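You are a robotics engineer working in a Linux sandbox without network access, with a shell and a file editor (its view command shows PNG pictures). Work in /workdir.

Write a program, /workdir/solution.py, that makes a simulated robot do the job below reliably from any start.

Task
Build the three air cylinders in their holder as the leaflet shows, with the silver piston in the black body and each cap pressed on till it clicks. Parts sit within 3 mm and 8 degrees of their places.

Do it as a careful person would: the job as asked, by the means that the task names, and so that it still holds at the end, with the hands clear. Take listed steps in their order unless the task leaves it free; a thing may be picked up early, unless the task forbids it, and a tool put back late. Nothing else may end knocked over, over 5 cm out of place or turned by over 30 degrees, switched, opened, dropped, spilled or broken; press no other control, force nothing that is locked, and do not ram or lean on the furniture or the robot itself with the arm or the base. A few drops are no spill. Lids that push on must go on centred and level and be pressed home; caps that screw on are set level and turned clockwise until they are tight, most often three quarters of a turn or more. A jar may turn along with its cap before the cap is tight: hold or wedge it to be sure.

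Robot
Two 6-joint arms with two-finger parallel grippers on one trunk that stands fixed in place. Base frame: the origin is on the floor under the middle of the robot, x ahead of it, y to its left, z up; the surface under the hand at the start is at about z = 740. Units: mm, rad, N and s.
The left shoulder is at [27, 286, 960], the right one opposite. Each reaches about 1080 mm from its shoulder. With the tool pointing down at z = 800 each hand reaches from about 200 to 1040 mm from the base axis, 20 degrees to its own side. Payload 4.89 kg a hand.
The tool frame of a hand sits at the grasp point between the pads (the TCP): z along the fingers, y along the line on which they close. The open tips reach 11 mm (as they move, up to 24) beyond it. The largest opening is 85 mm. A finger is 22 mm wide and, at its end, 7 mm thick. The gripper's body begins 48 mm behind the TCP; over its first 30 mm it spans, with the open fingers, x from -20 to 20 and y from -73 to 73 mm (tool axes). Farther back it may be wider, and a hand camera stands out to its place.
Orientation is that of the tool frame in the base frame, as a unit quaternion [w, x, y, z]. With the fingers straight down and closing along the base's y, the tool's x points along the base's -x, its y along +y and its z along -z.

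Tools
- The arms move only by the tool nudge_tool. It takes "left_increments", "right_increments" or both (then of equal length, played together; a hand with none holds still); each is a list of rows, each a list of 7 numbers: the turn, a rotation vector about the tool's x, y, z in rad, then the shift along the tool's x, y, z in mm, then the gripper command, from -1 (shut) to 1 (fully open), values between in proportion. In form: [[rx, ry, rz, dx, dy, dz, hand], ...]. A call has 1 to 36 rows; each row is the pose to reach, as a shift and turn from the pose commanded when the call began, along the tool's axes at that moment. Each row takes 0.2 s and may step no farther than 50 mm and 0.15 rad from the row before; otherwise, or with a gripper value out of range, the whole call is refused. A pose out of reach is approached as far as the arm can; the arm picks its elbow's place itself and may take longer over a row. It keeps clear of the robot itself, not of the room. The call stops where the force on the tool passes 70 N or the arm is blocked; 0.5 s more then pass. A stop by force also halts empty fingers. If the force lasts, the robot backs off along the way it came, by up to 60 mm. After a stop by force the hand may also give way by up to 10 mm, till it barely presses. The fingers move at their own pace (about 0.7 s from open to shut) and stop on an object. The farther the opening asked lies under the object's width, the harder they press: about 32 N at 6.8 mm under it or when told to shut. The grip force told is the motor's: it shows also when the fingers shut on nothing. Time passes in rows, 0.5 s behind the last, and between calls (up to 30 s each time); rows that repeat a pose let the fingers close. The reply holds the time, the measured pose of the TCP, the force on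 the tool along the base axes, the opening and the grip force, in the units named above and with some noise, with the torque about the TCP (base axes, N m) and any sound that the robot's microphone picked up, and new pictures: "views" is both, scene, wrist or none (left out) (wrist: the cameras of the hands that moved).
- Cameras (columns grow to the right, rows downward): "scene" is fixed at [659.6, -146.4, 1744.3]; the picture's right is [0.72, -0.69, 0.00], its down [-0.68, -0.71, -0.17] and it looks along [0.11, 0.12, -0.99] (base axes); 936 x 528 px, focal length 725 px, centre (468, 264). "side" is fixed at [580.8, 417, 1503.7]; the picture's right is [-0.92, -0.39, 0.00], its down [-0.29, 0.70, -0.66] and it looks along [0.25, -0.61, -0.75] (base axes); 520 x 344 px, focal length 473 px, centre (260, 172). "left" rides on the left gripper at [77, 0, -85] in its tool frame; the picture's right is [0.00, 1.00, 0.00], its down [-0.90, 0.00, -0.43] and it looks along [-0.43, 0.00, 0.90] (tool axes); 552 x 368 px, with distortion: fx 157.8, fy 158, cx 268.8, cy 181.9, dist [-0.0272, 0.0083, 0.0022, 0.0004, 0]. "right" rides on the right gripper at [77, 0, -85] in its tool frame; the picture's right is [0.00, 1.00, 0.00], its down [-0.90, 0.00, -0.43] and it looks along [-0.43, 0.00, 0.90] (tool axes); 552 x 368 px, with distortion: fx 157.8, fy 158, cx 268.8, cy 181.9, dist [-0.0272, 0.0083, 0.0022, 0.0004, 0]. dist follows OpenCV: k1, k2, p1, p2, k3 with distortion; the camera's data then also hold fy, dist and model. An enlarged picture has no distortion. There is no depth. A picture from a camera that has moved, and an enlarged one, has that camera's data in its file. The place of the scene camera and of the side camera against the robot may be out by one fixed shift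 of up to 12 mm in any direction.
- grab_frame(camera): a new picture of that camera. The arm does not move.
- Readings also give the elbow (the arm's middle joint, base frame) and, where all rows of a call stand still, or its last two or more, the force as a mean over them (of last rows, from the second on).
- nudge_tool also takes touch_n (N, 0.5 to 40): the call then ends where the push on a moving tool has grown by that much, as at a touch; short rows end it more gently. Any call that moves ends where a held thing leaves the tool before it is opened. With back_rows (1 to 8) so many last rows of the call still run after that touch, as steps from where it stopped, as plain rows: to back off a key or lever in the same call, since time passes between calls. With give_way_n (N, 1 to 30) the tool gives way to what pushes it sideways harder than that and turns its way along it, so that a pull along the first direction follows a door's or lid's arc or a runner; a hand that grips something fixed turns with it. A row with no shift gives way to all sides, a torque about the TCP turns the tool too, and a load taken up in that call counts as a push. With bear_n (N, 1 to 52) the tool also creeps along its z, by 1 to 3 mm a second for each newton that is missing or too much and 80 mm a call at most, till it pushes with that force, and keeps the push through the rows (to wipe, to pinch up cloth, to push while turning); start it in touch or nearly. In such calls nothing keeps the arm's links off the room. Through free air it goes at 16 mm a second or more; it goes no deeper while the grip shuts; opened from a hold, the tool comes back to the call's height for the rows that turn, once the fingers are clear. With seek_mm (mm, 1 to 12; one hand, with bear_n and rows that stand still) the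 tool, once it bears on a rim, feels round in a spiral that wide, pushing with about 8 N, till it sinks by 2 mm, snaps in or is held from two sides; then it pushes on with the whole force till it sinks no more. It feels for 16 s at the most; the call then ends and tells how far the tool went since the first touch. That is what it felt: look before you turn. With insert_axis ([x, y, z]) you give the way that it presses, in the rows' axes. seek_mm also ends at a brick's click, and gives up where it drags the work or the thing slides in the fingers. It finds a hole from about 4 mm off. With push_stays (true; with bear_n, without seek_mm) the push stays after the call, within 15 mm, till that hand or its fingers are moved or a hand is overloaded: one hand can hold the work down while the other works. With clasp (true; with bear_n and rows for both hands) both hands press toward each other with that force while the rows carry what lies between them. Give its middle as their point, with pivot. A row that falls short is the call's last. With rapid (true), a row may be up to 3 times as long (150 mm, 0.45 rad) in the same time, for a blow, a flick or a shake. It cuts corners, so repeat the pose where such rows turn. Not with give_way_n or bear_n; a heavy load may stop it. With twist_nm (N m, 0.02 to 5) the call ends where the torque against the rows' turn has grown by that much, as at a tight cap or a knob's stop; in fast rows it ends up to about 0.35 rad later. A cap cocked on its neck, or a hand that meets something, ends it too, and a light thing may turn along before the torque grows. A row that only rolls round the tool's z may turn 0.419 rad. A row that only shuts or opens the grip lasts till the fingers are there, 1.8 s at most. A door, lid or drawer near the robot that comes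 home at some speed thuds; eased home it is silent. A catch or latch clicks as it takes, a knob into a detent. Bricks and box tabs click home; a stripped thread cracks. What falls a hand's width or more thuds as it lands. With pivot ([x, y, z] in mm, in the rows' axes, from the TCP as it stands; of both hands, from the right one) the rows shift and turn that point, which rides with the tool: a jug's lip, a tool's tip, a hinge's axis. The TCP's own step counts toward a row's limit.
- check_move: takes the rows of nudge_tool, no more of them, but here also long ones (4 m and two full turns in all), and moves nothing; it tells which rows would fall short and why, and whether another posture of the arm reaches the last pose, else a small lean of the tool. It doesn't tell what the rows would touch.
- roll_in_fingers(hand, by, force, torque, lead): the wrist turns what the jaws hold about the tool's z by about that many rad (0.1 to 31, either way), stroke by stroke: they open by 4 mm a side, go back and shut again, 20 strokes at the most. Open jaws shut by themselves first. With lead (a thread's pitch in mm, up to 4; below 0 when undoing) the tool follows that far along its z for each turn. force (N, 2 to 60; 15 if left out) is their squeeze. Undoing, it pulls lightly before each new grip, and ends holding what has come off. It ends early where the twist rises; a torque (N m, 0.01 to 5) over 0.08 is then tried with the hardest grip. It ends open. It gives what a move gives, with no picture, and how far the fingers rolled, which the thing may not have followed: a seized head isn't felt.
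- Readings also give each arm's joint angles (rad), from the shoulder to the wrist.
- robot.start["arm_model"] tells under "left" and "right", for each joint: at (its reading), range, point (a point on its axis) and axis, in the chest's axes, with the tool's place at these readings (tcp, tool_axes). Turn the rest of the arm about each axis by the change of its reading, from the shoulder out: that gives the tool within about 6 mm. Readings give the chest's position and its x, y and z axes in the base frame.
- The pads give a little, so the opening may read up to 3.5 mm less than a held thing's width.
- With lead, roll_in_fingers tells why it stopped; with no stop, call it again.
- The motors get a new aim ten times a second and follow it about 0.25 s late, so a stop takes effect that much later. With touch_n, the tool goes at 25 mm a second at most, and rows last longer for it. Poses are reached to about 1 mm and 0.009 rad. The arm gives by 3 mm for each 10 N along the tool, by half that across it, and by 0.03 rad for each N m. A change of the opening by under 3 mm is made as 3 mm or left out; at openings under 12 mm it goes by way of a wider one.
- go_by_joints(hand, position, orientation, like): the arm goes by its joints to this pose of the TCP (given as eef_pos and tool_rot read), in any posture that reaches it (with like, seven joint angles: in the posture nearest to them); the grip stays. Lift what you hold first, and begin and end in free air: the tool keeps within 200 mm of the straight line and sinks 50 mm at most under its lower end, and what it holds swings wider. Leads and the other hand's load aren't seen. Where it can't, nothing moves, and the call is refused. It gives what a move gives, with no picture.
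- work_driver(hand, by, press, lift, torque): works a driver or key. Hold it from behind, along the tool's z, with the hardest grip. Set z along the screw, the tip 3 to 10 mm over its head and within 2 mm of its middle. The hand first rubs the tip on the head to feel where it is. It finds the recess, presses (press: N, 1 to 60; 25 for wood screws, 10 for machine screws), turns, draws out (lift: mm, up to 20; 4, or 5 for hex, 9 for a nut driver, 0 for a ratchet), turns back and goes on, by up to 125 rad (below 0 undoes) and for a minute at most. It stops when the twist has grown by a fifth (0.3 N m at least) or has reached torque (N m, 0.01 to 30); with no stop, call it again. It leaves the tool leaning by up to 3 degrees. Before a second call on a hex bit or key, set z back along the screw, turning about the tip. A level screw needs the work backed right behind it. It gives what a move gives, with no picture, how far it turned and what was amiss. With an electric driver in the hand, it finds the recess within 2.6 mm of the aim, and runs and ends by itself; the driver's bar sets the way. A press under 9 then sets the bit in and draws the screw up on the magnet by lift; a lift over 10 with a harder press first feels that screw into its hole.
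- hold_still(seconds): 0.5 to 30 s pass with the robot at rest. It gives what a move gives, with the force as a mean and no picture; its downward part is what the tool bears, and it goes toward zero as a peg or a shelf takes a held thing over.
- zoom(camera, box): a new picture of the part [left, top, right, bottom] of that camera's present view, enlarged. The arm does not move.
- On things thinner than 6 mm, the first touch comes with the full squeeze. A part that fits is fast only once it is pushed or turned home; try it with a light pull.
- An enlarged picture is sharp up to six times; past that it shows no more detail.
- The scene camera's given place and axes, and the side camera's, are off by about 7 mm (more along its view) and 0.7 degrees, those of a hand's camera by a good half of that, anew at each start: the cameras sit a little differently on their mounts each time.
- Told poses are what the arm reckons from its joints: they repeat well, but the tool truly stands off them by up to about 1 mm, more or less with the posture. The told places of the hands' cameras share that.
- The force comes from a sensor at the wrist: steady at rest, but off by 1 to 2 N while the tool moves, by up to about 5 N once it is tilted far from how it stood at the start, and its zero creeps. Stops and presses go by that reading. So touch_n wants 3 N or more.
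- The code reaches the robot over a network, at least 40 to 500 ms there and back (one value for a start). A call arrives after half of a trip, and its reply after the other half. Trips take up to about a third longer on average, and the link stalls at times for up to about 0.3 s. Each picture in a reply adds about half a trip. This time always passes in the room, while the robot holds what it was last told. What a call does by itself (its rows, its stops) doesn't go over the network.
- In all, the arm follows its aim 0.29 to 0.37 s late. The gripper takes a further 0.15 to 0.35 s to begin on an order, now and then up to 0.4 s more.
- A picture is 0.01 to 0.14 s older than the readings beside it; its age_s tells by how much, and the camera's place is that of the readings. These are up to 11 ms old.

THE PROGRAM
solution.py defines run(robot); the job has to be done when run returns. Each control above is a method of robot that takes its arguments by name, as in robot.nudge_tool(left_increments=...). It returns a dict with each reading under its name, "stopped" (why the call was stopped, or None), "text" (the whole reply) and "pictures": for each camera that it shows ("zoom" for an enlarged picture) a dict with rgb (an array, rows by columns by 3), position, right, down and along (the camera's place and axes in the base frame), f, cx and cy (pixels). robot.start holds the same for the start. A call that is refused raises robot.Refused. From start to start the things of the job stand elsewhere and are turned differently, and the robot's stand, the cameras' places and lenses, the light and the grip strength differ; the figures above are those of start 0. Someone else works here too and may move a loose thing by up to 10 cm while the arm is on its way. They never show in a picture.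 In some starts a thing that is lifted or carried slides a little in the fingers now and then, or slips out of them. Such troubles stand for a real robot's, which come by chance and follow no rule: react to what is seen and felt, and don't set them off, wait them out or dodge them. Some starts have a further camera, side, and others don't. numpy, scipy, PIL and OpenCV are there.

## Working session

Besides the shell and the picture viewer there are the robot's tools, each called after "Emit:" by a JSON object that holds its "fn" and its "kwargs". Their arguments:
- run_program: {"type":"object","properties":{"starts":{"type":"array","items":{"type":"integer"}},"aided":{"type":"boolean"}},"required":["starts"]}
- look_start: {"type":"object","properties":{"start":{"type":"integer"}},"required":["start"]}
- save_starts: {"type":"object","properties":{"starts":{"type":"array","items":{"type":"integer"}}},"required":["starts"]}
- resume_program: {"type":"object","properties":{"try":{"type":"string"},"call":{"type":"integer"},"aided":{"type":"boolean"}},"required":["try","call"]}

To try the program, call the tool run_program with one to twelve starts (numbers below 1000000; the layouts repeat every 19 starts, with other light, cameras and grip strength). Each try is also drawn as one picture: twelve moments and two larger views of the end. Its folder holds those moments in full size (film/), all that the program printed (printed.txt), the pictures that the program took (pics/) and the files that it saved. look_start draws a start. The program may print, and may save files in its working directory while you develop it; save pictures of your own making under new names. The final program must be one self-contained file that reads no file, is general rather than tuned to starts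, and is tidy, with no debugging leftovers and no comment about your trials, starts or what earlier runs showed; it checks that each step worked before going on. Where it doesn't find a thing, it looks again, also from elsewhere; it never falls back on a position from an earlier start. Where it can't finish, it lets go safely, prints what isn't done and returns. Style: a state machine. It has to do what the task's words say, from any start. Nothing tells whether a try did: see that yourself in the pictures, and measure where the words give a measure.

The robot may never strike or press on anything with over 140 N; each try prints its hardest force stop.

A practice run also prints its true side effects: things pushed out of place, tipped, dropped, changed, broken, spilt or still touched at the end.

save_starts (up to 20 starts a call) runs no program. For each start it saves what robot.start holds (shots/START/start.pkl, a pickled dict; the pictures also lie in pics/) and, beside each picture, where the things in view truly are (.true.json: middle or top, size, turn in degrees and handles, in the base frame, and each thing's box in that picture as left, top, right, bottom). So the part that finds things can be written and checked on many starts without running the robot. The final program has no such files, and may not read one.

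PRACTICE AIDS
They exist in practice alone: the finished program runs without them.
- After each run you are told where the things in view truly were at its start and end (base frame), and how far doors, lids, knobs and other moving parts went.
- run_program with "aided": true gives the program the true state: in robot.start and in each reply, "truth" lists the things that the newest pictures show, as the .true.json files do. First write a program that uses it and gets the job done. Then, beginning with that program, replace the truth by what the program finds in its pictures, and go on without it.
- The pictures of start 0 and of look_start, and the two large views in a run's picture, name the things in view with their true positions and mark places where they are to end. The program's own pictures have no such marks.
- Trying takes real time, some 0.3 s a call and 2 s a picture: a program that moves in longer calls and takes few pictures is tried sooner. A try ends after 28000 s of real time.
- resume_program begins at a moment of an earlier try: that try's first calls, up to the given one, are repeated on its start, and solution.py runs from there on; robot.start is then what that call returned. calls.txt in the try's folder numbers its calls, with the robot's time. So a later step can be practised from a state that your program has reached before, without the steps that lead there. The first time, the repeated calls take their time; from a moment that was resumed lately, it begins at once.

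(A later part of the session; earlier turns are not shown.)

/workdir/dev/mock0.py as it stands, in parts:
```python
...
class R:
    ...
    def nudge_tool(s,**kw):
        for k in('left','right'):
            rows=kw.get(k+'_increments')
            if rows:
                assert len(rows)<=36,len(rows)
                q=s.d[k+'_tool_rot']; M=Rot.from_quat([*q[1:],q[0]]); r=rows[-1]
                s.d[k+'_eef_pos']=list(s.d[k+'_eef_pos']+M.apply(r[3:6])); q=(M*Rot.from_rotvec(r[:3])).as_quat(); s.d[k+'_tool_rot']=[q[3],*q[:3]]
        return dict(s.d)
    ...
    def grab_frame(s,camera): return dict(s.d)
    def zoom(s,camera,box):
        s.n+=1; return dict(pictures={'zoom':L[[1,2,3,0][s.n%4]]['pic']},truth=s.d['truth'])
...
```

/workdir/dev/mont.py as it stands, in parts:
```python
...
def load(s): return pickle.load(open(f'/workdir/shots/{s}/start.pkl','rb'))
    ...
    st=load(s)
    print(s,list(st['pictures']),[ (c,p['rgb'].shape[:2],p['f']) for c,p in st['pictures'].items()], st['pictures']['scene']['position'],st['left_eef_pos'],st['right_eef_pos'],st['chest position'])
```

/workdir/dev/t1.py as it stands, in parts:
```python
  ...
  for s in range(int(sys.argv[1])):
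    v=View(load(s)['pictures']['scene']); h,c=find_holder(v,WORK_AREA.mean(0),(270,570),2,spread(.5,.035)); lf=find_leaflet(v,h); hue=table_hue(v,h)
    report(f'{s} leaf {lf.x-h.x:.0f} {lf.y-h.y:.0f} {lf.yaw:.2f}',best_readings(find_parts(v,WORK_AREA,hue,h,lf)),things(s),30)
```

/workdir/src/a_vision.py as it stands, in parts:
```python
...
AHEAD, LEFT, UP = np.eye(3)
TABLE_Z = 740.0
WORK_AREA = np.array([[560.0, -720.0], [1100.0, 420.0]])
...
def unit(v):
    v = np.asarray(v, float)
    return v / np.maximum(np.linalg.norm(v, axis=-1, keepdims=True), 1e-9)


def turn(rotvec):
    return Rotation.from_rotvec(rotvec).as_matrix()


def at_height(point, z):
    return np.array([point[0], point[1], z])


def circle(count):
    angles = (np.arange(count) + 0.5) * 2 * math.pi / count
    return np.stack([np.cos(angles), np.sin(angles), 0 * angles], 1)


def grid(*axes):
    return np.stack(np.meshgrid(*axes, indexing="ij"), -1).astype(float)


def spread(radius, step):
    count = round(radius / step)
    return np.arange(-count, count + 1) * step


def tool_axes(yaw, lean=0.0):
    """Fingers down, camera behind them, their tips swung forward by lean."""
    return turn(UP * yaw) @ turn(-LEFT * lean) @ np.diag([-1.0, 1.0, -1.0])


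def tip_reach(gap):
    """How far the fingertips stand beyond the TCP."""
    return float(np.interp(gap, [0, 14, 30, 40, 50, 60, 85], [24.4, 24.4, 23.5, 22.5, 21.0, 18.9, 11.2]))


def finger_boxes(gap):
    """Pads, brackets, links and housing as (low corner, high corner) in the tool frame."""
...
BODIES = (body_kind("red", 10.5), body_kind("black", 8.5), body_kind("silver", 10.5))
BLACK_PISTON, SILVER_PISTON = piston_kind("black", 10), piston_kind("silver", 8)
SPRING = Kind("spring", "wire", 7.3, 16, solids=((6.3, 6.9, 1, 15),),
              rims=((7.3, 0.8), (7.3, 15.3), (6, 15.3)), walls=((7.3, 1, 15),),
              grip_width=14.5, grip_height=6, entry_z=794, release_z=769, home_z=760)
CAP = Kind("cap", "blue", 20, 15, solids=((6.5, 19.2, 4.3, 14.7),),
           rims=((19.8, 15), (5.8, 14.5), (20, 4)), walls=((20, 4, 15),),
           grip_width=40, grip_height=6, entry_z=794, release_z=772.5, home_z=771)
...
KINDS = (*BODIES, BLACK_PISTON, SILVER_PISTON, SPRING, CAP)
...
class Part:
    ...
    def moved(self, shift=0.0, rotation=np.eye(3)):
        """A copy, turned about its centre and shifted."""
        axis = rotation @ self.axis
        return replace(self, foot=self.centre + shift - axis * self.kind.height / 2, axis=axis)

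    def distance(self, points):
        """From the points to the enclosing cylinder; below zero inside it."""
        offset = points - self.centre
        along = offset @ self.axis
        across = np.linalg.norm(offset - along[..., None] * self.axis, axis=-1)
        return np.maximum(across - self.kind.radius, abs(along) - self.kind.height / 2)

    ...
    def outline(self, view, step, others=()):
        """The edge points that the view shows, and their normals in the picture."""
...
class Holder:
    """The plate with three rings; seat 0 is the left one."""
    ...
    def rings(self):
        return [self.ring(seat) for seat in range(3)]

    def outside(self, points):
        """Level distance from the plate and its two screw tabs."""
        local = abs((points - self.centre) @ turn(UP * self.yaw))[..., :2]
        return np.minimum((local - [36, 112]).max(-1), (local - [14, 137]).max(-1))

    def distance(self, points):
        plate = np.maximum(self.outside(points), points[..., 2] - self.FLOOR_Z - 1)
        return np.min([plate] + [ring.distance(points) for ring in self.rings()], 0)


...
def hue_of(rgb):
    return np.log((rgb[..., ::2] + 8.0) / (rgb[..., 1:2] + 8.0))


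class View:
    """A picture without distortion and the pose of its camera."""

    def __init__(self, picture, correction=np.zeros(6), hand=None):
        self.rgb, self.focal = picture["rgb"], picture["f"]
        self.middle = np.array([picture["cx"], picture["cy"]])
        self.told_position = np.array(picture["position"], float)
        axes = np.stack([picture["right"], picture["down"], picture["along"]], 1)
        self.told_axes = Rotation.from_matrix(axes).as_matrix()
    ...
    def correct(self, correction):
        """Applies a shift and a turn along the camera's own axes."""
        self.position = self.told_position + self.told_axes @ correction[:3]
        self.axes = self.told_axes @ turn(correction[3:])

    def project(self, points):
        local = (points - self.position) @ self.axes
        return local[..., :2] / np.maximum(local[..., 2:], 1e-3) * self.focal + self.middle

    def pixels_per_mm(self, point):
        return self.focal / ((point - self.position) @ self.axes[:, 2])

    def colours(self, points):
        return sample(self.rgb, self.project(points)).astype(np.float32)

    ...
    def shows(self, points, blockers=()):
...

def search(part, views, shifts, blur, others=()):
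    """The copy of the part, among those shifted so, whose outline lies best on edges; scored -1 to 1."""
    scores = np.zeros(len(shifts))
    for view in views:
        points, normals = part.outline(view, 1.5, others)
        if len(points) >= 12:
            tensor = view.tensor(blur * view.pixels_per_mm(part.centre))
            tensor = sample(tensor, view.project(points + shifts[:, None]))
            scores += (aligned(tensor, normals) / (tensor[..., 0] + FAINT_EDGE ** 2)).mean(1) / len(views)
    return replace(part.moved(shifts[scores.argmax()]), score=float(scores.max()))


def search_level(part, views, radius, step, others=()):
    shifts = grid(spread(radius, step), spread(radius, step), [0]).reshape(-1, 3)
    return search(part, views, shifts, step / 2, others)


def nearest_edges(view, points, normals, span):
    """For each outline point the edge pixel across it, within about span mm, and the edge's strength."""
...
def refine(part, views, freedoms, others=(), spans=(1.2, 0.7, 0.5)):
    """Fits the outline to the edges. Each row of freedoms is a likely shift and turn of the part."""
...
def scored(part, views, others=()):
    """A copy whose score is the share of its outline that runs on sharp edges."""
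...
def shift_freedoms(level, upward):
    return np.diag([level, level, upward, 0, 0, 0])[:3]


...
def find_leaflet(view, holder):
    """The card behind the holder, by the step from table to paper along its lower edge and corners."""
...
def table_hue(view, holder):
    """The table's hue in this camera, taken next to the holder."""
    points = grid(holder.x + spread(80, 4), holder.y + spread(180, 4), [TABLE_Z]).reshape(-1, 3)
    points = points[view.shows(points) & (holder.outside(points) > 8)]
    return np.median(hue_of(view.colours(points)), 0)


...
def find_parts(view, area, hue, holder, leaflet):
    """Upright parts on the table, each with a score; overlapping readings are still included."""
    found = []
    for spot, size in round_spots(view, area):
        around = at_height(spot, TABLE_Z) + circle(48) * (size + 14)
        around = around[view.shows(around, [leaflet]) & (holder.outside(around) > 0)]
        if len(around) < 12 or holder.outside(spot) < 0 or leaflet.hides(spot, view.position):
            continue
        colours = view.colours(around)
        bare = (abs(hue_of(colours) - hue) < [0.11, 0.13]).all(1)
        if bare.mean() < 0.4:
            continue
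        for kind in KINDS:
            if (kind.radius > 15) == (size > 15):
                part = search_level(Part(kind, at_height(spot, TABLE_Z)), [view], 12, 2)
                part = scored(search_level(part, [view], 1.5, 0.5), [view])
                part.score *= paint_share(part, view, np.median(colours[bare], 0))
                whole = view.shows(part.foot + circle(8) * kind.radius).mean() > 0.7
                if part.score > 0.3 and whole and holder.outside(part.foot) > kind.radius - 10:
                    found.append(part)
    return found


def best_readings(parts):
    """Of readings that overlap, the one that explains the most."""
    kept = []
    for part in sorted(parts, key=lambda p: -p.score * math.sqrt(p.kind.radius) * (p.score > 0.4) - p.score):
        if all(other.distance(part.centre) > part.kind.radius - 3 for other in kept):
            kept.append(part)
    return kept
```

```bash
cd /workdir/src; cat > b_arm.py <<'E'


def refine_camera(views, holder):
    """One correction for all these hand views of the rings, and the holder as that hand sees it."""
    def ring_feet(values):
        return np.array([ring.foot for ring in Holder(*values[6:]).rings()])

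    def solve(values, matches, tolerance):
        def misfit(values):
            feet, errors = ring_feet(values), [values[:3] / 40, values[3:6] / 0.08]
            for view in views:
                view.correct(values[:6])
            for view, seat, points, normals, pixels, weights in matches:
                errors.append(((view.project(feet[seat] + points) - pixels) * normals).sum(1) * weights)
            return np.concatenate(errors)

        values = least_squares(misfit, values, loss="soft_l1", f_scale=tolerance, x_scale="jac").x
        misfit(values)
        return values

    matches, middles = [], np.tile(UP * (Holder.RIM_Z - Holder.FLOOR_Z), (2, 1))
    for view in views:
        rough, _ = find_holder(view, holder.centre[:2], (75, 145), 1, holder.yaw + spread(0.04, 0.02))
        for seat, ring in enumerate(rough.rings()):
            ring = search_level(ring, [view], 6, 1)
            if ring.score > 0.25:
                matches.append((view, seat, middles, np.eye(2), view.project(ring.foot + middles), 1.0))
    values = solve(np.r_[np.zeros(6), holder.x, holder.y, holder.yaw], matches, 1.0)
    for span in (1.5, 0.9, 0.6, 0.5):
        matches = []
        for view, (seat, ring) in itertools.product(views, enumerate(Holder(*values[6:]).rings())):
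            points, normals = ring.outline(view, 1.5)
            if len(points) >= 12:
                edges, strength = nearest_edges(view, points, normals, span)
                matches.append((view, seat, points - ring.foot, normals, edges, strength / (strength + 0.2)))
        values = solve(values, matches, span / 2)
    return values[:6], Holder(*values[6:])


def fit_held(expected, view, side, others=()):
    """The part in the fingers, which may have slid along the pads or turned about the line between them."""
    forward = np.cross(side, UP)
    steps = grid(spread(6, 1), spread(12, 1)).reshape(-1, 2)
    guesses = []
    for tilt in spread(0.56, 0.07):
        handicap = 0.25 * abs(tilt) + abs(steps) @ [0.02, 0.008]
        guesses.append((search(expected.moved(0, turn(side * tilt)), [view], steps @ [forward, UP], 0.5,
                               others, handicap), tilt))
    part, tilt = max(guesses, key=lambda guess: guess[0].score)
    doubt = 0.4 + 0.4 * np.linalg.norm(part.centre - expected.centre) + 8 * abs(tilt)
    freedoms = np.array([[*forward * doubt, 0, 0, 0], [*UP * doubt, 0, 0, 0], [*side * 0.3, 0, 0, 0],
                         [0, 0, 0, *side * doubt / 30]])
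    return refine(part, [view], freedoms, others)


# ---------------------------------------------------------------------------------------- arms

class Setback(Exception):
    """Something did not go as planned; the job has to take stock again."""


@dataclass(frozen=True, eq=False)
class Pose:
    position: np.ndarray
    yaw: float = 0.0
    lean: float = 0.0

    @property
    def axes(self):
        return tool_axes(self.yaw, self.lean)

    def shifted(self, shift):
        return replace(self, position=self.position + shift)

    def raised_to(self, z):
        return self.shifted(UP * max(0.0, z - self.position[2]))

    def toward(self, other, share):
        return Pose(self.position + share * (other.position - self.position),
                    self.yaw + share * (other.yaw - self.yaw), self.lean + share * (other.lean - self.lean))


def hand_points(pose, gap):
    """Points on the fingers, the housing and the camera."""
    boxes = [*finger_boxes(gap), np.array([(55, -25, -125), (105, 25, -72)])]
    points = [grid(*(np.linspace(*span, count) for span, count in zip(box.T, (4, 3, 4)))) for box in boxes]
    return np.reshape(points, (-1, 3)) @ pose.axes.T + pose.position


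class Arm:
    FULL_STRETCH = 806.0
    HAND_LENGTH, WRIST_LENGTH, SIDE_STEP = 242.0, 100.0, 134.0
    FULL_GAP = 85.0
    ROWS_PER_CALL = 21

    def __init__(self, robot, side):
        self.robot, self.side, self.sign = robot, side, 1 if side == "left" else -1
        start = robot.start
        self.shoulder = np.add(start["chest position"], start["arm_model"][side]["point"][0])
        self.home = Pose(self.shoulder + [340, -90 * self.sign, 20])
        self.read(start)
        self.aim, self.aim_axes = Pose(self.position), self.axes
        self.opening, self.sounds = self.FULL_GAP, ""
        self.lens = start["pictures"][side]
        mounted = View(self.lens)
        self.camera_offset = (mounted.position - self.position) @ self.axes
        self.camera_axes = self.axes.T @ mounted.axes
        self.correction, self.holder, self.hue = np.zeros(6), None, None

    def read(self, reply):
        w, *xyz = reply[f"{self.side}_tool_rot"]
        self.position = np.array(reply[f"{self.side}_eef_pos"], float)
        self.axes = Rotation.from_quat([*xyz, w]).as_matrix()
        self.gap = reply[f"{self.side}_finger_gap"]

    def bearing(self, point):
        return math.atan2(point[1] - self.shoulder[1], point[0] - self.shoulder[0])

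    def reaches(self, pose):
        fingers = pose.axes[:, 2]
        wrist = pose.position - self.HAND_LENGTH * fingers - self.shoulder
        offset = -self.SIDE_STEP * self.sign
        heading = math.atan2(wrist[1], wrist[0]) - math.asin(offset / math.hypot(*wrist[:2]))
        normal = np.array([-math.sin(heading), math.cos(heading), 0])
        stretch = wrist - offset * normal - self.WRIST_LENGTH * unit(np.cross(fingers, normal))
        return np.linalg.norm(stretch) <= self.FULL_STRETCH

    def in_tool_frame(self, part):
        return replace(part, foot=(part.foot - self.position) @ self.axes, axis=part.axis @ self.axes)

    def in_base_frame(self, part):
        return replace(part, foot=self.axes @ part.foot + self.position, axis=self.axes @ part.axis)

    def path(self, goals, step):
        """Poses from the present aim through the goals, each within one row of the last."""
        poses = [self.aim]
        for goal in goals:
            last = poses[-1]
            count = max(1, math.ceil(np.linalg.norm(goal.position - last.position) / step),
                        math.ceil(math.hypot(goal.yaw - last.yaw, goal.lean - last.lean) / 0.135))
            poses += [last.toward(goal, (i + 1) / count) for i in range(count)]
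        return poses[1:]

    def play(self, poses, **options):
        """Runs the poses as rows. True if a touch, where one was asked for, ended them."""
        for first in range(0, len(poses), self.ROWS_PER_CALL):
            chunk = poses[first:first + self.ROWS_PER_CALL]
            rows = [[*Rotation.from_matrix(self.aim_axes.T @ pose.axes).as_rotvec().tolist(),
                     *((pose.position - self.aim.position) @ self.aim_axes).tolist(),
                     2 * self.opening / self.FULL_GAP - 1] for pose in chunk]
            reply = self.robot.nudge_tool(**{f"{self.side}_increments": rows}, **options)
            self.read(reply)
            self.follow_aim(chunk, bool(reply["stopped"]))
            self.sounds += "".join(line for line in reply["text"].splitlines() if line.startswith("heard"))
            if reply["stopped"]:
                if not options:
                    raise Setback(reply["stopped"])
                return True
        return False

    def follow_aim(self, poses, stopped):
        """Rows count from the commanded pose, which is not told but lies close to the measured one."""
        aim = poses[-1]
        if stopped:
            aim = min([self.aim, *poses], key=lambda pose: np.linalg.norm(pose.position - self.position)
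                      + 100 * np.linalg.norm(pose.axes - self.axes))
        self.aim = replace(aim, position=self.position + np.clip(aim.position - self.position, -0.6, 0.6))
        twist = Rotation.from_matrix(self.axes.T @ aim.axes).as_rotvec()
        self.aim_axes = self.axes @ turn(np.clip(twist, -0.007, 0.007))

    def move(self, *goals, step=45, **options):
        """Goes through the goals and comes to rest."""
        return self.play(self.path(goals, step) + [goals[-1]], **options)

    def set_fingers(self, opening):
        self.opening = opening
        self.play([self.aim])

    def press_down(self, force, **options):
        self.play([self.aim] * 8, bear_n=force, insert_axis=(-UP @ self.aim_axes).tolist(), **options)

    def look(self, point, half_height):
        """An enlarged picture of what lies within half_height mm of the point."""
        local = ((point - self.position) @ self.axes - self.camera_offset) @ self.camera_axes
        middle = local[:2] / local[2] * self.lens["f"] + [self.lens["cx"], self.lens["cy"]]
        size = np.array(self.lens["rgb"].shape[1::-1])
        half = size / 2 * np.clip(self.lens["f"] * half_height / local[2] / (size[1] / 2), 1 / 6, 0.8)
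        middle = np.clip(middle, half, size - half)
        reply = self.robot.zoom(camera=self.side, box=[int(v) for v in (*(middle - half), *(middle + half))])
        return View(reply["pictures"]["zoom"], self.correction, (self.position, self.axes, self.gap))
E
cat > c_job.py <<'E'


# ------------------------------------------------------------------------------------- the job

STEPS = [(seat, kind) for layer in (BODIES, (BLACK_PISTON, SILVER_PISTON, BLACK_PISTON), [SPRING] * 3, [CAP] * 3)
         for seat, kind in enumerate(layer)]
SEAT_NAMES = ("left", "middle", "right")
TRAVEL_Z = 808.0        # for the fingertips and the foot of a carried part; the rods end at 794
FINGER_PLAY = 12.0
SQUEEZE = 8.0
MAX_SETBACKS = 6


class State(Enum):
    FIND_HOLDER = auto()
    CALIBRATE = auto()
    SURVEY = auto()
    SEARCH = auto()
    CHOOSE = auto()
    LOCATE = auto()
    GRASP = auto()
    ALIGN = auto()
    INSERT = auto()
    PRESS = auto()
    RELEASE = auto()
    VERIFY = auto()
    RECOVER = auto()
    SKIP = auto()
    FINISH = auto()
    DONE = auto()


@dataclass(eq=False)
class Grasp:
    arm: Arm
    part: Part
    yaw: float
    lean: float
    cost: float = 0.0

    @property
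    def pose(self):
        """The axis of the part runs through the pads 6 mm from their ends."""
        kind = self.part.kind
        height = kind.grip_height + 6 * math.cos(self.lean) + 11 * math.sin(self.lean)
        fingers = tool_axes(self.yaw, self.lean)[:, 2]
        return Pose(self.part.foot + UP * height - fingers * (tip_reach(kind.grip_width) - 6), self.yaw, self.lean)


class Job:
    def __init__(self, robot):
        self.robot = robot
        self.arms = [Arm(robot, "left"), Arm(robot, "right")]
        self.arm = self.arms[0]
        self.steps, self.undone = list(STEPS), []
        self.stacks = [[], [], []]      # seated parts, placed from the floor of their ring
        self.loose, self.refuted = [], []
        self.holder = self.leaflet = self.overview = self.scene_shift = None
        self.grasp = self.hover_view = self.held = self.goal = None
        self.surveyed = self.searched = False
        self.setbacks = self.misses = 0

    def run(self):
        state = State.FIND_HOLDER
        while state is not State.DONE:
            try:
                state = getattr(self, state.name.lower())()
            except (Setback, self.robot.Refused) as setback:
                print(f"Setback in {state.name.lower()}: {setback}")
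                self.setbacks += 1
                if state is State.FINISH:
                    state = State.DONE
                elif self.setbacks > 2 * MAX_SETBACKS:
                    state = State.FINISH
                else:
                    state = State.RECOVER
        for seat, kind in self.undone + self.steps:
            print(f"Not done: {kind.name} of the {SEAT_NAMES[seat]} cylinder.")
        if not self.undone + self.steps:
            print("All three cylinders are built, and each cap clicked.")

    @property
    def seat(self):
        return self.steps[0][0]

    @property
    def kind(self):
        return self.steps[0][1]

    # Getting about

    def stack(self, seat, ring):
        return [part.moved(ring.foot) for part in self.stacks[seat]]

    def obstacles(self):
        seated = [part for seat, ring in enumerate(self.holder.rings()) for part in self.stack(seat, ring)]
        return [self.holder, *seated, *self.loose]

    def is_free(self, arm, pose):
        return arm.reaches(pose) and self.leaflet.distance(hand_points(pose, arm.opening)).min() > 12

    def lifted(self, pose):
        """The pose, raised till the hand and its load pass over everything on the table."""
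        lowest = hand_points(pose, self.arm.opening)[:, 2].min()
        if self.held is not None:
            lowest = min(lowest, (pose.position + pose.axes @ self.held.foot)[2])
        return pose.shifted(UP * max(0.0, TRAVEL_Z - lowest))

    def travel(self, goal):
        """Up, across in front of the leaflet, and down to the goal."""
        start, end = self.lifted(self.arm.aim), self.lifted(goal)
        route = [start, end, goal]
        if self.leaflet is not None:
            route[1:1] = [pose.shifted(AHEAD * min(0.0, self.leaflet.x - 45 - pose.position[0]))
                          for pose in (start, end)]
        route = [pose for pose, after in zip(route, route[1:])
                 if np.linalg.norm(pose.position - after.position) > 1] + [goal]
        self.arm.move(*route, step=45 if self.held is None else 30)

    def park(self):
        if np.linalg.norm(self.arm.position - self.arm.home.position) > 5:
            self.travel(self.arm.home)

    def use(self, arm):
        if arm is not self.arm:
            self.park()
            self.arm = arm

    def view_from_above(self, point, half_height):
        """Aims the nearer hand's camera at a place on the table from high up."""
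        self.use(min(self.arms, key=lambda arm: abs(arm.shoulder[1] - point[1])))
        position = np.array([min(point[0], 760), np.clip(point[1], -420, 420), TABLE_Z + 210])
        self.arm.opening = Arm.FULL_GAP
        self.travel(Pose(position, 0.0, math.atan2(point[0] - position[0], 300)))
        return self.arm.look(point, half_height)

    # Taking stock

    def overviews(self):
        yield View(self.robot.grab_frame(camera="scene")["pictures"]["scene"])
        for y in (-120, 120):
            yield self.view_from_above(np.array([850, y, TABLE_Z]), 300)

    def find_holder(self):
        for arm in self.arms:
            self.use(arm)
            self.park()
        for view in self.overviews():
            holder, contrast = find_holder(view, WORK_AREA.mean(0), np.ptp(WORK_AREA, axis=0) / 2, 2,
                                           spread(0.5, 0.035))
            if contrast > 0.5:
                self.holder, self.leaflet, self.overview = holder, find_leaflet(view, holder), view
                return State.CALIBRATE
        print("The holder was not found.")
        return State.FINISH

    def calibrate(self):
        centre = at_height(self.holder.centre, Holder.RIM_Z)
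        for arm in self.arms:
            self.use(arm)
            arm.opening, views = Arm.FULL_GAP, []
            for twist, height, aside in ((-1.1, 80, 0), (-0.3, 75, 55), (-0.1, 150, 0), (0.2, 75, -55), (1.1, 80, 0)):
                yaw = arm.bearing(centre) + twist
                pose = Pose(centre + turn(UP * yaw) @ [45, aside, height], yaw)
                while not self.is_free(arm, pose):
                    pose = pose.shifted(turn(UP * arm.bearing(centre)) @ AHEAD * -3)
                self.travel(pose)
                views.append(arm.look(centre, 85))
            arm.correction, arm.holder = refine_camera(views, self.holder)
            arm.hue = np.median([table_hue(view, arm.holder) for view in views], 0)
            if np.median([scored(ring, [view]).score for ring in arm.holder.rings() for view in views]) < 0.5:
                raise Setback("the hand camera's pictures of the rings do not agree")
        self.scene_shift = self.arm.holder.centre - self.holder.centre
        self.leaflet = replace(self.leaflet, x=self.leaflet.x + self.scene_shift[0],
                               y=self.leaflet.y + self.scene_shift[1])
        self.holder = self.arm.holder
        return State.SURVEY

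    def scene_view(self, picture):
        view = View(picture)
        view.correct(np.r_[self.scene_shift @ view.told_axes, 0, 0, 0])
        return view

    def survey(self):
        """Maps the loose parts from overlapping enlargements of the scene picture."""
        self.park()
        overview = self.scene_view(self.robot.grab_frame(camera="scene")["pictures"]["scene"])
        hue = table_hue(overview, self.holder)
        table = grid(np.arange(*WORK_AREA[:, 0], 15), np.arange(*WORK_AREA[:, 1], 15), [TABLE_Z]).reshape(-1, 3)
        table = table[overview.shows(table, [self.leaflet])]
        pixels = overview.project(table[has_hue(overview.colours(table), hue)])
        size = np.array(overview.rgb.shape[1::-1])
        tile, overlap = size // 3, 55 * overview.pixels_per_mm(self.holder.centre)
        counts = np.ceil((size - overlap) / (tile - overlap)).astype(int)
        found = []
        for corner in grid(*(np.linspace(0, end, n) for end, n in zip(size - tile, counts))).reshape(-1, 2):
            inside = (pixels > corner + overlap / 2) & (pixels < corner + tile - overlap / 2)
            if inside.all(1).sum() >= 12:
                reply = self.robot.zoom(camera="scene", box=[int(v) for v in (*corner, *(corner + tile))])
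                found += find_parts(self.scene_view(reply["pictures"]["zoom"]), WORK_AREA, hue,
                                    self.holder, self.leaflet)
        self.loose, self.surveyed = best_readings(found), True
        return State.CHOOSE

    def update_map(self, view):
        """Replaces what the map holds in the middle of this hand view by what the view shows."""
        found = find_parts(view, WORK_AREA, self.arm.hue, self.holder, self.leaflet)
        kept = [part for part in self.loose if view.shows(part.centre + circle(12) * 30).mean() < 0.8]
        kept = [part for part in kept if all(new.distance(part.centre) > part.kind.radius - 3 for new in found)]
        self.loose = kept + best_readings(found)

    def search(self):
        """Goes over the table with the hand cameras till the part that is needed turns up."""
        for y, x in itertools.product(np.arange(280, -620, -220), (680, 830, 980)):
            self.update_map(self.view_from_above(np.array([x, y, TABLE_Z]), 105))
            if self.candidates(0.5):
                return State.CHOOSE
        self.searched = True
        return State.CHOOSE

    # Picking

    def candidates(self, least_score):
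        return [part for part in self.loose if part.kind is self.kind and part.score >= least_score
                and not any(old.kind is part.kind and old.distance(part.centre) < 5 for old in self.refuted)]

    def plan_grasp(self, part):
        """The arm, lean and turn that reach both the part and its seat with room for the fingers."""
        kind, best = part.kind, None
        obstacles = [thing for thing in self.obstacles() if thing is not part]
        over_seat = Part(kind, at_height(self.holder.ring(self.seat).foot, TRAVEL_Z))
        options = [Grasp(arm, part, arm.bearing(part.foot) + twist, lean,
                         60 * lean + 2 * abs(twist) + 2 * (arm is not self.arm))
                   for arm, lean in itertools.product(self.arms, np.arange(0, 0.62, 0.05))
                   if arm.reaches(Grasp(arm, over_seat, arm.bearing(over_seat.foot), lean).pose)
                   for twist in spread(1.56, 0.13)]
        for grasp in sorted(options, key=lambda grasp: grasp.cost):
            if best is not None and grasp.cost >= best.cost:
                break
            if grasp.arm.reaches(grasp.pose.shifted(UP * (TRAVEL_Z - TABLE_Z))):
                points = hand_points(grasp.pose, kind.grip_width + FINGER_PLAY)
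                room = min(self.leaflet.distance(points).min() - 6,
                           *(thing.distance(points).min() for thing in obstacles))
                grasp.cost += 1.5 * max(0.0, 5 - room) + 10 * max(0.0, 1 - room)
                best = grasp if best is None or grasp.cost < best.cost else best
        return best

    def choose(self):
        if not self.steps:
            return State.FINISH
        grasps = [self.plan_grasp(part) for part in self.candidates(0.4 if self.searched else 0.5)]
        grasps = [grasp for grasp in grasps if grasp is not None]
        if grasps:
            self.grasp = min(grasps, key=lambda grasp: grasp.cost + 60 * max(0.0, 0.7 - grasp.part.score))
            return State.LOCATE
        if not self.surveyed:
            return State.SURVEY
        return State.SKIP if self.searched else State.SEARCH

    def locate(self):
        """Looks at the chosen part and its neighbours from above, off the line of the last look."""
        arm, expected = self.grasp.arm, self.grasp.part
        self.use(arm)
        arm.opening = self.kind.grip_width + FINGER_PLAY
        above = self.lifted(self.grasp.pose).shifted(UP * 10)
        inward = math.copysign(55, self.holder.y - expected.foot[1])
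        poses = [above.shifted(turn(UP * above.yaw) @ offset)
                 for offset in (AHEAD * 60, LEFT * inward, LEFT * -inward, LEFT * inward - AHEAD * 30, AHEAD * -40)]
        self.travel(next((pose for pose in poses if self.is_free(arm, pose)), poses[-1]))
        self.hover_view = arm.look(expected.centre, 60)
        self.update_map(self.hover_view)
        seen = [part for part in self.candidates(0.5) if expected.distance(part.centre) < 20]
        if not seen:
            self.refuted.append(expected)
            return State.CHOOSE
        self.grasp = self.plan_grasp(max(seen, key=lambda part: part.score))
        if self.grasp is None:
            raise Setback(f"the {self.kind.name} is out of reach")
        return State.GRASP if self.grasp.arm is arm else State.LOCATE

    def grasp_part(self):
        arm, kind, planned = self.arm, self.kind, self.grasp.part
        self.travel(self.grasp.pose.shifted(UP * (kind.height - kind.grip_height + 10)))
        views = [self.hover_view, arm.look(planned.centre, 30)]
        part = refine(search_level(planned, views, 3, 0.5), views, shift_freedoms(3, 0.5))
        if scored(part, views[1:]).score < 0.45:
            raise Setback(f"the {kind.name} is no longer where it was")
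        pose = replace(self.grasp, part=part).pose
        if arm.move(at_height_of(pose, arm.aim), pose, step=5, touch_n=4):
            raise Setback(f"the fingers met something on their way to the {kind.name}")
        arm.set_fingers(kind.grip_width - SQUEEZE)
        self.held = arm.in_tool_frame(part)
        self.held.foot[1] = 0.0
        self.loose.remove(planned)
        self.surveyed = self.searched = False
        self.misses = 0
        self.check_grip()
        return State.ALIGN

    def is_holding(self):
        return self.held is not None and -3.8 < self.arm.gap - self.held.kind.grip_width < 2.5

    def check_grip(self):
        if not self.is_holding():
            raise Setback(f"the {self.kind.name} is not in the fingers")

    # Placing

    def carrying_pose(self, foot, yaw):
        """The pose that stands the held part upright with its foot there."""
        pose = Pose(foot, yaw, math.atan2(-self.held.axis[0], -self.held.axis[2]))
        return pose.shifted(-pose.axes @ self.held.foot)

    def measure_ring(self, view, others):
        ring = self.arm.holder.ring(self.seat)
        others = [*others, *self.stack(self.seat, ring)]
        return refine(search_level(ring, [view], 2, 0.5, others), [view], shift_freedoms(2, 0.5), others)

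    def align(self):
        """Carries the part over its seat and measures both in one picture."""
        arm, ring = self.arm, self.arm.holder.ring(self.seat)
        self.travel(self.carrying_pose(at_height(ring.foot, TRAVEL_Z), arm.bearing(ring.foot)))
        self.check_grip()
        expected = arm.in_base_frame(self.held)
        view = arm.look(at_height(ring.foot, TRAVEL_Z - 12), 38)
        part = fit_held(expected, view, arm.axes[:, 1])
        ring = self.measure_ring(view, [part])
        if min(part.score, ring.score) < 0.35:
            raise Setback(f"the {self.kind.name} or its seat cannot be made out")
        self.held = arm.in_tool_frame(part)
        mates = self.stack(self.seat, ring)[:2]
        self.goal = at_height(mates[-1].foot if mates else ring.foot, ring.foot[2] - Holder.FLOOR_Z)
        return State.INSERT

    def foot_height(self):
        return self.arm.in_base_frame(self.held).foot[2] - self.goal[2]

    def insert(self):
        arm, kind = self.arm, self.kind

        def pose_at(z):
            return self.carrying_pose(self.goal + UP * z, arm.aim.yaw)

        arm.sounds = ""
        for _ in range(3):
            arm.move(pose_at(kind.entry_z + 8), step=15, touch_n=5)
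            if abs(arm.in_base_frame(self.held).foot - self.goal)[:2].max() < 0.6:
                break
        self.check_grip()
        if not arm.move(pose_at(kind.entry_z - 4), step=1.2, touch_n=6):
            arm.move(pose_at(kind.release_z - 2), step=2, touch_n=6)
        self.check_grip()
        if self.foot_height() > kind.release_z + 3:
            arm.press_down(8, seek_mm=3)
            self.check_grip()
        if self.foot_height() > kind.release_z + 3:
            self.misses += 1
            if self.misses >= 3:
                raise Setback(f"the {kind.name} does not go in")
            return State.ALIGN
        return State.PRESS if kind is CAP else State.RELEASE

    def clicked(self):
        return "snap" in self.arm.sounds or "click" in self.arm.sounds

    def press(self):
        """Presses the cap home in the grip, or else with the fingertips on either side of the rod."""
        arm = self.arm
        if not self.clicked():
            arm.press_down(28)
        for force in (35, 48):
            if not self.clicked():
                self.let_go()
                top = Pose(self.goal + UP * (CAP.home_z + CAP.height + tip_reach(16)), arm.aim.yaw)
                arm.opening = 16
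                arm.move(top.shifted(UP * 15))
                arm.move(top.shifted(UP * -2), step=2, touch_n=5)
                arm.press_down(force)
        return State.RELEASE

    def let_go(self):
        self.held = None
        self.arm.set_fingers(self.kind.grip_width + FINGER_PLAY)
        self.arm.move(self.lifted(self.arm.aim).shifted(UP * 12), step=15)

    def release(self):
        self.let_go()
        return State.VERIFY

    def verify(self):
        """Checks that the part is home, and notes where the parts stand within their play."""
        kind, seat = self.kind, self.seat
        view = self.arm.look(self.goal + UP * 775, 35)
        new = Part(kind, self.goal + UP * kind.home_z)
        ring = self.measure_ring(view, [new])
        parts = self.stack(seat, ring) + [new]
        for index, part in enumerate(parts):
            others = [ring, *parts[:index], *parts[index + 1:]]
            if part is new or part.kind is not SPRING:
                part = part.moved(UP * (ring.foot[2] + part.kind.home_z - Holder.FLOOR_Z - part.foot[2]))
                parts[index] = refine(part, [view], shift_freedoms(0.6, 0.1), others)
        if parts[-1].score < 0.3:
            raise Setback(f"the {kind.name} is not seen in its place")
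        if kind is CAP and not self.clicked():
            return State.SKIP
        self.stacks[seat] = [part.moved(-ring.foot) for part in parts]
        self.next_step()
        return State.CHOOSE

    def next_step(self):
        self.steps.pop(0)
        self.setbacks, self.refuted, self.surveyed, self.searched = 0, [], False, False

    # When things go wrong

    def free_spot(self):
        """A clear place on the table in front of the holder."""
        spots = self.holder.centre + grid(np.arange(-160, -70, 20), spread(200, 20), [0]).reshape(-1, 3)
        room = np.min([thing.distance(spots) for thing in self.loose] + [self.holder.outside(spots)], 0)
        return at_height(spots[np.argmax(np.minimum(room, 75) - 0.02 * abs(spots[:, 1] - self.holder.y))], TABLE_Z)

    def empty_hand(self):
        """Stands a held part on the table and draws the hand up."""
        arm = self.arm
        if self.is_holding():
            spot = self.free_spot()
            pose = self.carrying_pose(spot, arm.bearing(spot))
            self.travel(pose.shifted(UP * 15))
            arm.move(pose.shifted(UP * -5), step=2, touch_n=4)
        if self.held is not None:
            self.let_go()
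        arm.move(self.lifted(arm.aim), step=20)

    def recover(self):
        self.empty_hand()
        if self.scene_shift is None:
            return State.FIND_HOLDER
        return State.SKIP if self.setbacks > MAX_SETBACKS else State.SURVEY

    def skip(self):
        """Gives up the rest of this cylinder and goes on with the others."""
        abandoned = [step for step in self.steps if step[0] == self.seat]
        self.undone += abandoned
        self.steps = [step for step in self.steps if step not in abandoned[1:]]
        self.next_step()
        return State.CHOOSE

    def finish(self):
        self.empty_hand()
        self.park()
        return State.DONE


def run(robot):
    Job(robot).run()
E
python - <<'E'
s=open('/workdir/src/c_job.py').read()
s=s.replace("    GRASP = auto()","    PICK = auto()").replace("State.GRASP","State.PICK").replace("def grasp_part(self)","def pick(self)")
s=s.replace("at_height_of(pose, arm.aim)","pose.raised_to(arm.aim.position[2])")
open('/workdir/src/c_job.py','w').write(s)
s=open('/workdir/src/a_vision.py').read()
s=s.replace('''def search(part, views, shifts, blur, others=()):''','''def search(part, views, shifts, blur, others=(), handicap=0.0):''')
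s=s.replace('''    scores = np.zeros(len(shifts))
''','''    scores = np.zeros(len(shifts)) - handicap
''')
s=s.replace('''class View:''','''def has_hue(rgb, hue):
    return (abs(hue_of(rgb) - hue) < [0.11, 0.13]).all(-1)


class View:''')
s=s.replace("bare = (abs(hue_of(colours) - hue) < [0.11, 0.13]).all(1)","bare = has_hue(colours, hue)")
open('/workdir/src/a_vision.py','w').write(s)
E
cat > /workdir/dev/t2.py <<'E'
import sys,time,pickle; sys.path[:0]=['/workdir/src','/workdir/dev']
exec(''.join(open('/workdir/src/'+f).read() for f in ('a_vision.py','b_arm.py','c_job.py')))
np.set_printoptions(suppress=True,precision=2,linewidth=200)
NAME={'black cylinder body':'black body','red cylinder body':'red body','silver cylinder body':'silver body','return spring':'spring','blue cylinder cap':'cap','silver piston':'silver piston','black piston':'black piston'}
K={k.name:k for k in KINDS}
for run in sys.argv[1:]:
    L=pickle.load(open(f'/workdir/runs/{run}/log.pkl','rb'))
    v=View(L[0]['pic']); h,c=find_holder(v,WORK_AREA.mean(0),(270,570),2,spread(.5,.035)); lf=find_leaflet(v,h)
    C={}
    mk=lambda l,c=np.zeros(6):View(l['pic'],c,(l['pos'],l['rot'],l['gap']))
    for side in('left','right'):
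        V=[mk(l) for l in L if l['tag']=='cal' and l['side']==side]; t0=time.time()
        c,hh=refine_camera(V,h); C[side]=c,hh,np.median([table_hue(v,hh) for v in V],0)
        E=np.array([refine(r,[v],shift_freedoms(3,3)).foot-r.foot for v in V for r in hh.rings()])
        print(side,c[:3],c[3:]*1e3,np.array([hh.x,hh.y,hh.yaw*1e3]),'sd',E.std(0),np.median([scored(r,[v]).score for v in V for r in hh.rings()]).round(2),round(time.time()-t0,1))
    stacks=[[],[],[]]
    for i,l in enumerate(L):
        if l['tag']!='top': continue
        c,hh,hue=C[l['side']]; top,pre,held,over,inn,after=[mk(m,c) for m in L[i:i+6]]; k=K[NAME[l['name']]]
        F=best_readings(find_parts(top,WORK_AREA,hue,hh,lf)); p=F[0]
        V=[top,pre]; q=refine(search_level(p,V,3,.5),V,shift_freedoms(3,.5))
        m=L[i+3]; ex=Part(k,m['pos']+m['rot']@m['off']+(m['rot']@L[i+1]['rot'].T)@(q.foot-l['foot'])); R=m['rot']; ex.foot-=R[:,1]*((ex.foot-m['pos'])@R[:,1])
        t0=time.time(); f=fit_held(ex,over,R[:,1]); t1=time.time()-t0
        ring=hh.ring(l['si']); oth=[f]+[s.moved(ring.foot) for s in stacks[l['si']]]
        r=refine(search_level(ring,[over],2,.5,oth),[over],shift_freedoms(2,.5),oth)
        new=Part(k,at_height(ring.foot,k.home_z)); oth=oth[1:]+[new]
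        r2=refine(search_level(ring,[after],2,.5,oth),[after],shift_freedoms(2,.5),oth)
        n=refine(new.moved(r2.foot-ring.foot),[after],shift_freedoms(.6,.1),[r2]+oth[:-1]); stacks[l['si']].append(n.moved(-r2.foot))
        print(f"{k.name:13s}{l['side'][0]} {np.degrees(l['lean']):2.0f}",p.kind is k,len(F),f'{p.score:.2f} {scored(q,[pre]).score:.2f} z{q.foot[2]-740:5.2f} held {f.score:.2f}',(f.centre-ex.centre)@R,f'{np.degrees(np.cross(UP,f.axis)@R[:,1]):4.1f} ring {r.score:.2f}',r.foot-ring.foot,r2.foot-ring.foot,f'new {n.score:.2f}',(n.foot-r2.foot)[:2])
E
cd /workdir/dev; python t2.py 004_start0 004_start1 004_start5
```

```text
left [-1.13 -1.04 -0.88] [ 6.26  4.22 -0.36] [ 838.69 -160.77   -4.25] sd [0.18 0.74 0.47] 1.0 0.5
right [ 0.93 -2.76 -8.66] [3.74 7.51 0.25] [ 839.71 -159.39    0.28] sd [0.12 0.17 0.36] 1.0 0.5
red body     l  6 True 1 0.94 0.98 z-0.04 held 0.95 [ 0.08 -0.09  0.42]  0.2 ring 0.99 [-0.04  0.11  0.19] [ 0.26  0.07 -0.17] new 0.99 [0.03 0.87]
black body   r  3 True 1 0.87 0.96 z-0.21 held 0.95 [-0.24 -0.02  0.48] -0.3 ring 0.98 [0.12 0.21 0.17] [ 0.26 -0.07  0.25] new 0.93 [-0.17  0.07]
silver body  r  0 True 1 0.97 0.94 z-0.18 held 0.89 [-0.69 -0.6   0.25]  0.4 ring 0.98 [ 0.2  -0.25  0.35] [0.25 0.07 0.03] new 0.94 [-0.62 -0.26]
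black piston r  0 False 2 1.28 1.11 z-0.01 held 0.75 [ 3.78 -0.35 -6.44] -31.1 ring 0.98 [-0.    0.03  0.15] [ 0.18 -0.07  0.16] new 0.81 [0.64 0.23]
silver pistonr  0 True 1 0.96 0.92 z 0.04 held 0.98 [-0.05 -0.21 -0.97] -1.0 ring 0.86 [0.24 0.07 0.13] [0.16 0.24 0.1 ] new 0.87 [ 0.39 -0.49]
black piston l 27 True 1 0.88 0.92 z-0.25 held 0.95 [-0.82 -0.71  0.82]  0.4 ring 0.96 [ 0.63 -0.02  0.29] [ 0.61 -0.1   0.4 ] new 0.85 [-1.58  0.23]
spring       r  0 True 1 1.18 1.21 z 0.04 held 1.16 [-1.29 -0.16  2.31]  2.1 ring 0.93 [-0.11  0.02  0.08] [-0.13  0.01  0.18] new 1.23 [-0.08 -0.87]
spring       r  0 True 1 0.99 1.25 z-0.28 held 1.15 [-2.03 -0.26  3.05]  3.7 ring 0.89 [ 0.1   0.04 -0.17] [ 0.08 -0.14 -0.  ] new 1.15 [-0.26 -0.34]
spring       r  0 True 1 1.20 1.19 z-0.97 held 1.11 [-2.67 -0.07  2.68]  3.8 ring 0.90 [ 0.31 -0.1   0.  ] [ 0.17 -0.17  0.04] new 0.40 [1.   0.15]
cap          r  0 True 1 0.94 0.91 z 0.12 held 0.93 [-0.45 -0.16  0.32]  1.4 ring 0.96 [ 0.04 -0.06  0.33] [ 0.04 -0.03  0.22] new 0.95 [1.44 0.57]
cap          r  0 True 1 0.95 0.91 z 0.37 held 0.89 [-0.5  -0.04  0.34]  1.4 ring 0.89 [ 0.28  0.05 -0.03] [ 0.15 -0.04  0.  ] new 0.92 [1.15 0.15]
cap          r 12 True 1 0.98 0.99 z-0.78 held 0.94 [-1.15 -0.18 -0.67] -9.1 ring 0.94 [ 0.15 -0.07 -0.11] [ 0.35 -0.18  0.3 ] new 0.43 [-0.22  0.14]
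left [ 1.62 -1.46 -2.31] [ 3.96  1.62 -1.56] [839.85 -10.3    0.85] sd [0.09 0.14 0.33] 1.0 0.4
right [0.95 1.6  5.6 ] [-2.5  -2.09 -1.06] [840.17 -10.38  -0.24] sd [0.06 0.1  0.22] 1.0 0.4
red body     l  0 True 1 0.92 0.99 z-0.50 held 0.95 [-0.11  0.02 -0.35] -0.4 ring 0.99 [0.31 0.34 0.23] [ 0.38  0.11 -0.14] new 0.99 [-0.69 -0.34]
black body   l  0 True 1 0.97 0.96 z-0.23 held 0.93 [-0.31  0.1  -0.21] -0.4 ring 0.99 [0.36 0.27 0.24] [ 0.38  0.   -0.11] new 0.96 [-0.69 -0.27]
silver body  r  0 True 1 0.94 0.94 z-0.32 held 0.96 [-0.45  0.09 -0.03] -0.2 ring 0.98 [0.22 0.1  0.34] [-0.08  0.01  0.19] new 0.96 [0.28 0.3 ]
black piston l  0 True 1 0.88 0.94 z 0.18 held 0.97 [ 0.14 -0.19  0.12] -0.6 ring 0.98 [ 0.39  0.15 -0.15] [0.51 0.24 0.03] new 0.81 [-0.75 -0.28]
silver pistonl  0 True 1 0.94 0.91 z-0.01 held 0.97 [0.17 0.34 0.  ] -0.7 ring 0.91 [ 0.19  0.21 -0.1 ] [ 0.29 -0.07  0.01] new 0.83 [-0.77  0.17]
black piston r  0 True 1 0.95 0.98 z 0.25 held 0.97 [ 0.04 -0.01  0.06] -0.9 ring 0.98 [-0.    0.16  0.08] [-0.03  0.08  0.22] new 0.86 [0.9  0.29]
spring       l  0 True 1 1.21 1.28 z-0.38 held 1.17 [0.02 0.19 0.03] -0.2 ring 0.90 [ 0.26  0.19 -0.01] [ 0.34  0.04 -0.1 ] new 0.98 [-0.23 -0.32]
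spring       l  0 True 1 1.26 1.16 z-0.22 held 1.18 [-2.47 -0.29  3.87]  2.9 ring 0.94 [0.09 0.14 0.04] [ 0.45  0.35 -0.  ] new 1.22 [-0.12 -0.55]
spring       r  0 True 1 1.28 1.29 z 0.19 held 1.24 [-2.17  0.11  2.7 ] -5.9 ring 0.97 [-0.09  0.13  0.08] [-0.05  0.17  0.03] new 1.23 [ 0.53 -0.04]
cap          r  3 True 1 0.89 0.99 z-0.30 held 0.95 [ 0.26 -0.05  0.32]  0.9 ring 0.94 [-0.21 -0.09  0.08] [0.25 0.1  0.11] new 0.95 [1.22 0.78]
cap          r  0 True 1 0.93 0.98 z-0.59 held 0.93 [-0.28  0.43 -0.14]  1.0 ring 0.93 [-0.19  0.18  0.05] [0.12 0.18 0.01] new 0.96 [1.14 0.21]
cap          r 12 True 1 0.79 0.73 z-0.87 held 0.95 [-0.18  0.01  0.07]  0.8 ring 0.94 [ 0.03 -0.03 -0.14] [ 0.04  0.14 -0.11] new 0.95 [1.29 0.19]
left [-2.61  1.36 -5.05] [2.95 0.31 2.76] [ 840.35 -159.93    2.39] sd [0.43 0.55 0.67] 1.0 0.4
right [ 0.39 -2.26 -1.  ] [ 1.96  0.87 -2.38] [ 839.07 -159.94   -3.1 ] sd [0.08 0.19 0.29] 1.0 0.4
red body     r  0 True 1 0.87 0.98 z 0.07 held 0.99 [-0.45  0.45  0.35]  0.3 ring 0.99 [-0.07 -0.02  0.34] [-0.06  0.07 -0.06] new 0.98 [-0.31  0.79]
black body   r  0 True 1 0.89 0.95 z-0.54 held 0.95 [-0.23  0.3  -0.22]  0.9 ring 0.99 [0.25 0.11 0.22] [ 0.03 -0.1   0.13] new 0.95 [-0.28  0.66]
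silver body  r  0 True 1 0.94 0.96 z-0.20 held 0.91 [-0.52  0.47  0.13]  0.2 ring 0.98 [0.37 0.14 0.47] [ 0.34 -0.    0.22] new 0.92 [-0.64  0.07]
black piston r  0 True 1 0.81 0.97 z-0.04 held 0.97 [-0.43  0.25  0.42]  0.0 ring 0.96 [-0.06  0.01  0.03] [ 0.01  0.11 -0.01] new 0.85 [-0.82 -0.23]
silver pistonl 15 True 1 0.96 0.92 z-0.30 held 0.88 [ 0.43  0.59 -1.05] -0.8 ring 0.93 [ 0.2  -0.24 -0.07] [ 0.24 -0.38  0.3 ] new 0.86 [0.83 0.46]
black piston r  0 True 1 0.86 0.96 z 0.63 held 0.98 [0.06 0.06 0.74] -0.8 ring 0.92 [ 0.28  0.06 -0.08] [0.37 0.07 0.04] new 0.68 [-0.38  0.65]
spring       r  0 True 1 0.66 1.26 z 0.20 held 1.09 [-0.38  0.3   0.24]  3.7 ring 0.87 [-0.05  0.02 -0.07] [-0.01 -0.07 -0.08] new 1.24 [-0.34  0.25]
spring       r  0 True 1 1.32 1.24 z 0.29 held 1.24 [-0.78 -0.07  1.44] -4.2 ring 0.88 [ 0.02 -0.22 -0.02] [0.19 0.08 0.04] new 1.24 [0.66 0.28]
spring       r  6 True 1 0.89 1.27 z-0.37 held 1.21 [ 0.01  0.35 -0.11]  1.1 ring 0.95 [ 0.05 -0.06  0.07] [ 0.13 -0.06 -0.15] new 1.10 [-0.19 -0.62]
cap          r  0 True 1 0.83 0.87 z 0.34 held 0.92 [-0.54  0.35  1.16]  0.8 ring 0.88 [ 0.07  0.   -0.15] [-0.02 -0.08 -0.05] new 0.93 [1.14 0.96]
cap          r  0 True 1 0.98 0.93 z-0.57 held 0.93 [ 0.07  0.67 -0.  ]  1.0 ring 0.91 [ 0.06  0.27 -0.14] [ 0.24  0.06 -0.16] new 0.95 [1.01 0.83]
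cap          r 12 True 1 0.77 0.98 z-0.76 held 0.95 [-0.37  0.19  0.26]  0.6 ring 0.88 [ 0.19  0.01 -0.19] [ 0.09 -0.07 -0.18] new 0.94 [ 1.32 -0.5 ]
```

```bash
cd /workdir/dev; cat > /tmp/m.py <<'E'
import sys
src=open('/workdir/dev/t2.py').read()
src=src.replace("        c,hh,hue=C[","        if 'spring' not in l['name']: continue\n        c,hh,hue=C[")
src=src[:src.index("        ring=hh.ring(l['si'])")]+'''        def crop(v,ps):
            u=v.project(ps[0].centre); im=cv2.resize(cv2.getRectSubPix(v.rgb,(140,140),tuple(u))[...,::-1],(315,315),interpolation=cv2.INTER_CUBIC)
            for p,col in zip(ps,((0,255,0),(255,0,255))):
                for w in (v.project(p.outline(v,1.)[0])-u)*2.25+157: cv2.circle(im,tuple(int(round(a)) for a in w),1,col,-1)
            return im
        IM.append(np.hstack([crop(pre,[q]),crop(over,[ex,f])]))
cv2.imwrite('/workdir/out/a.png',np.vstack([np.hstack(IM[i:i+3]) for i in (0,3,6)]))
'''
IM=[]; exec(src)
E
python /tmp/m.py 004_start0 004_start1 004_start5 >/dev/null
```

```text
(no output)
```

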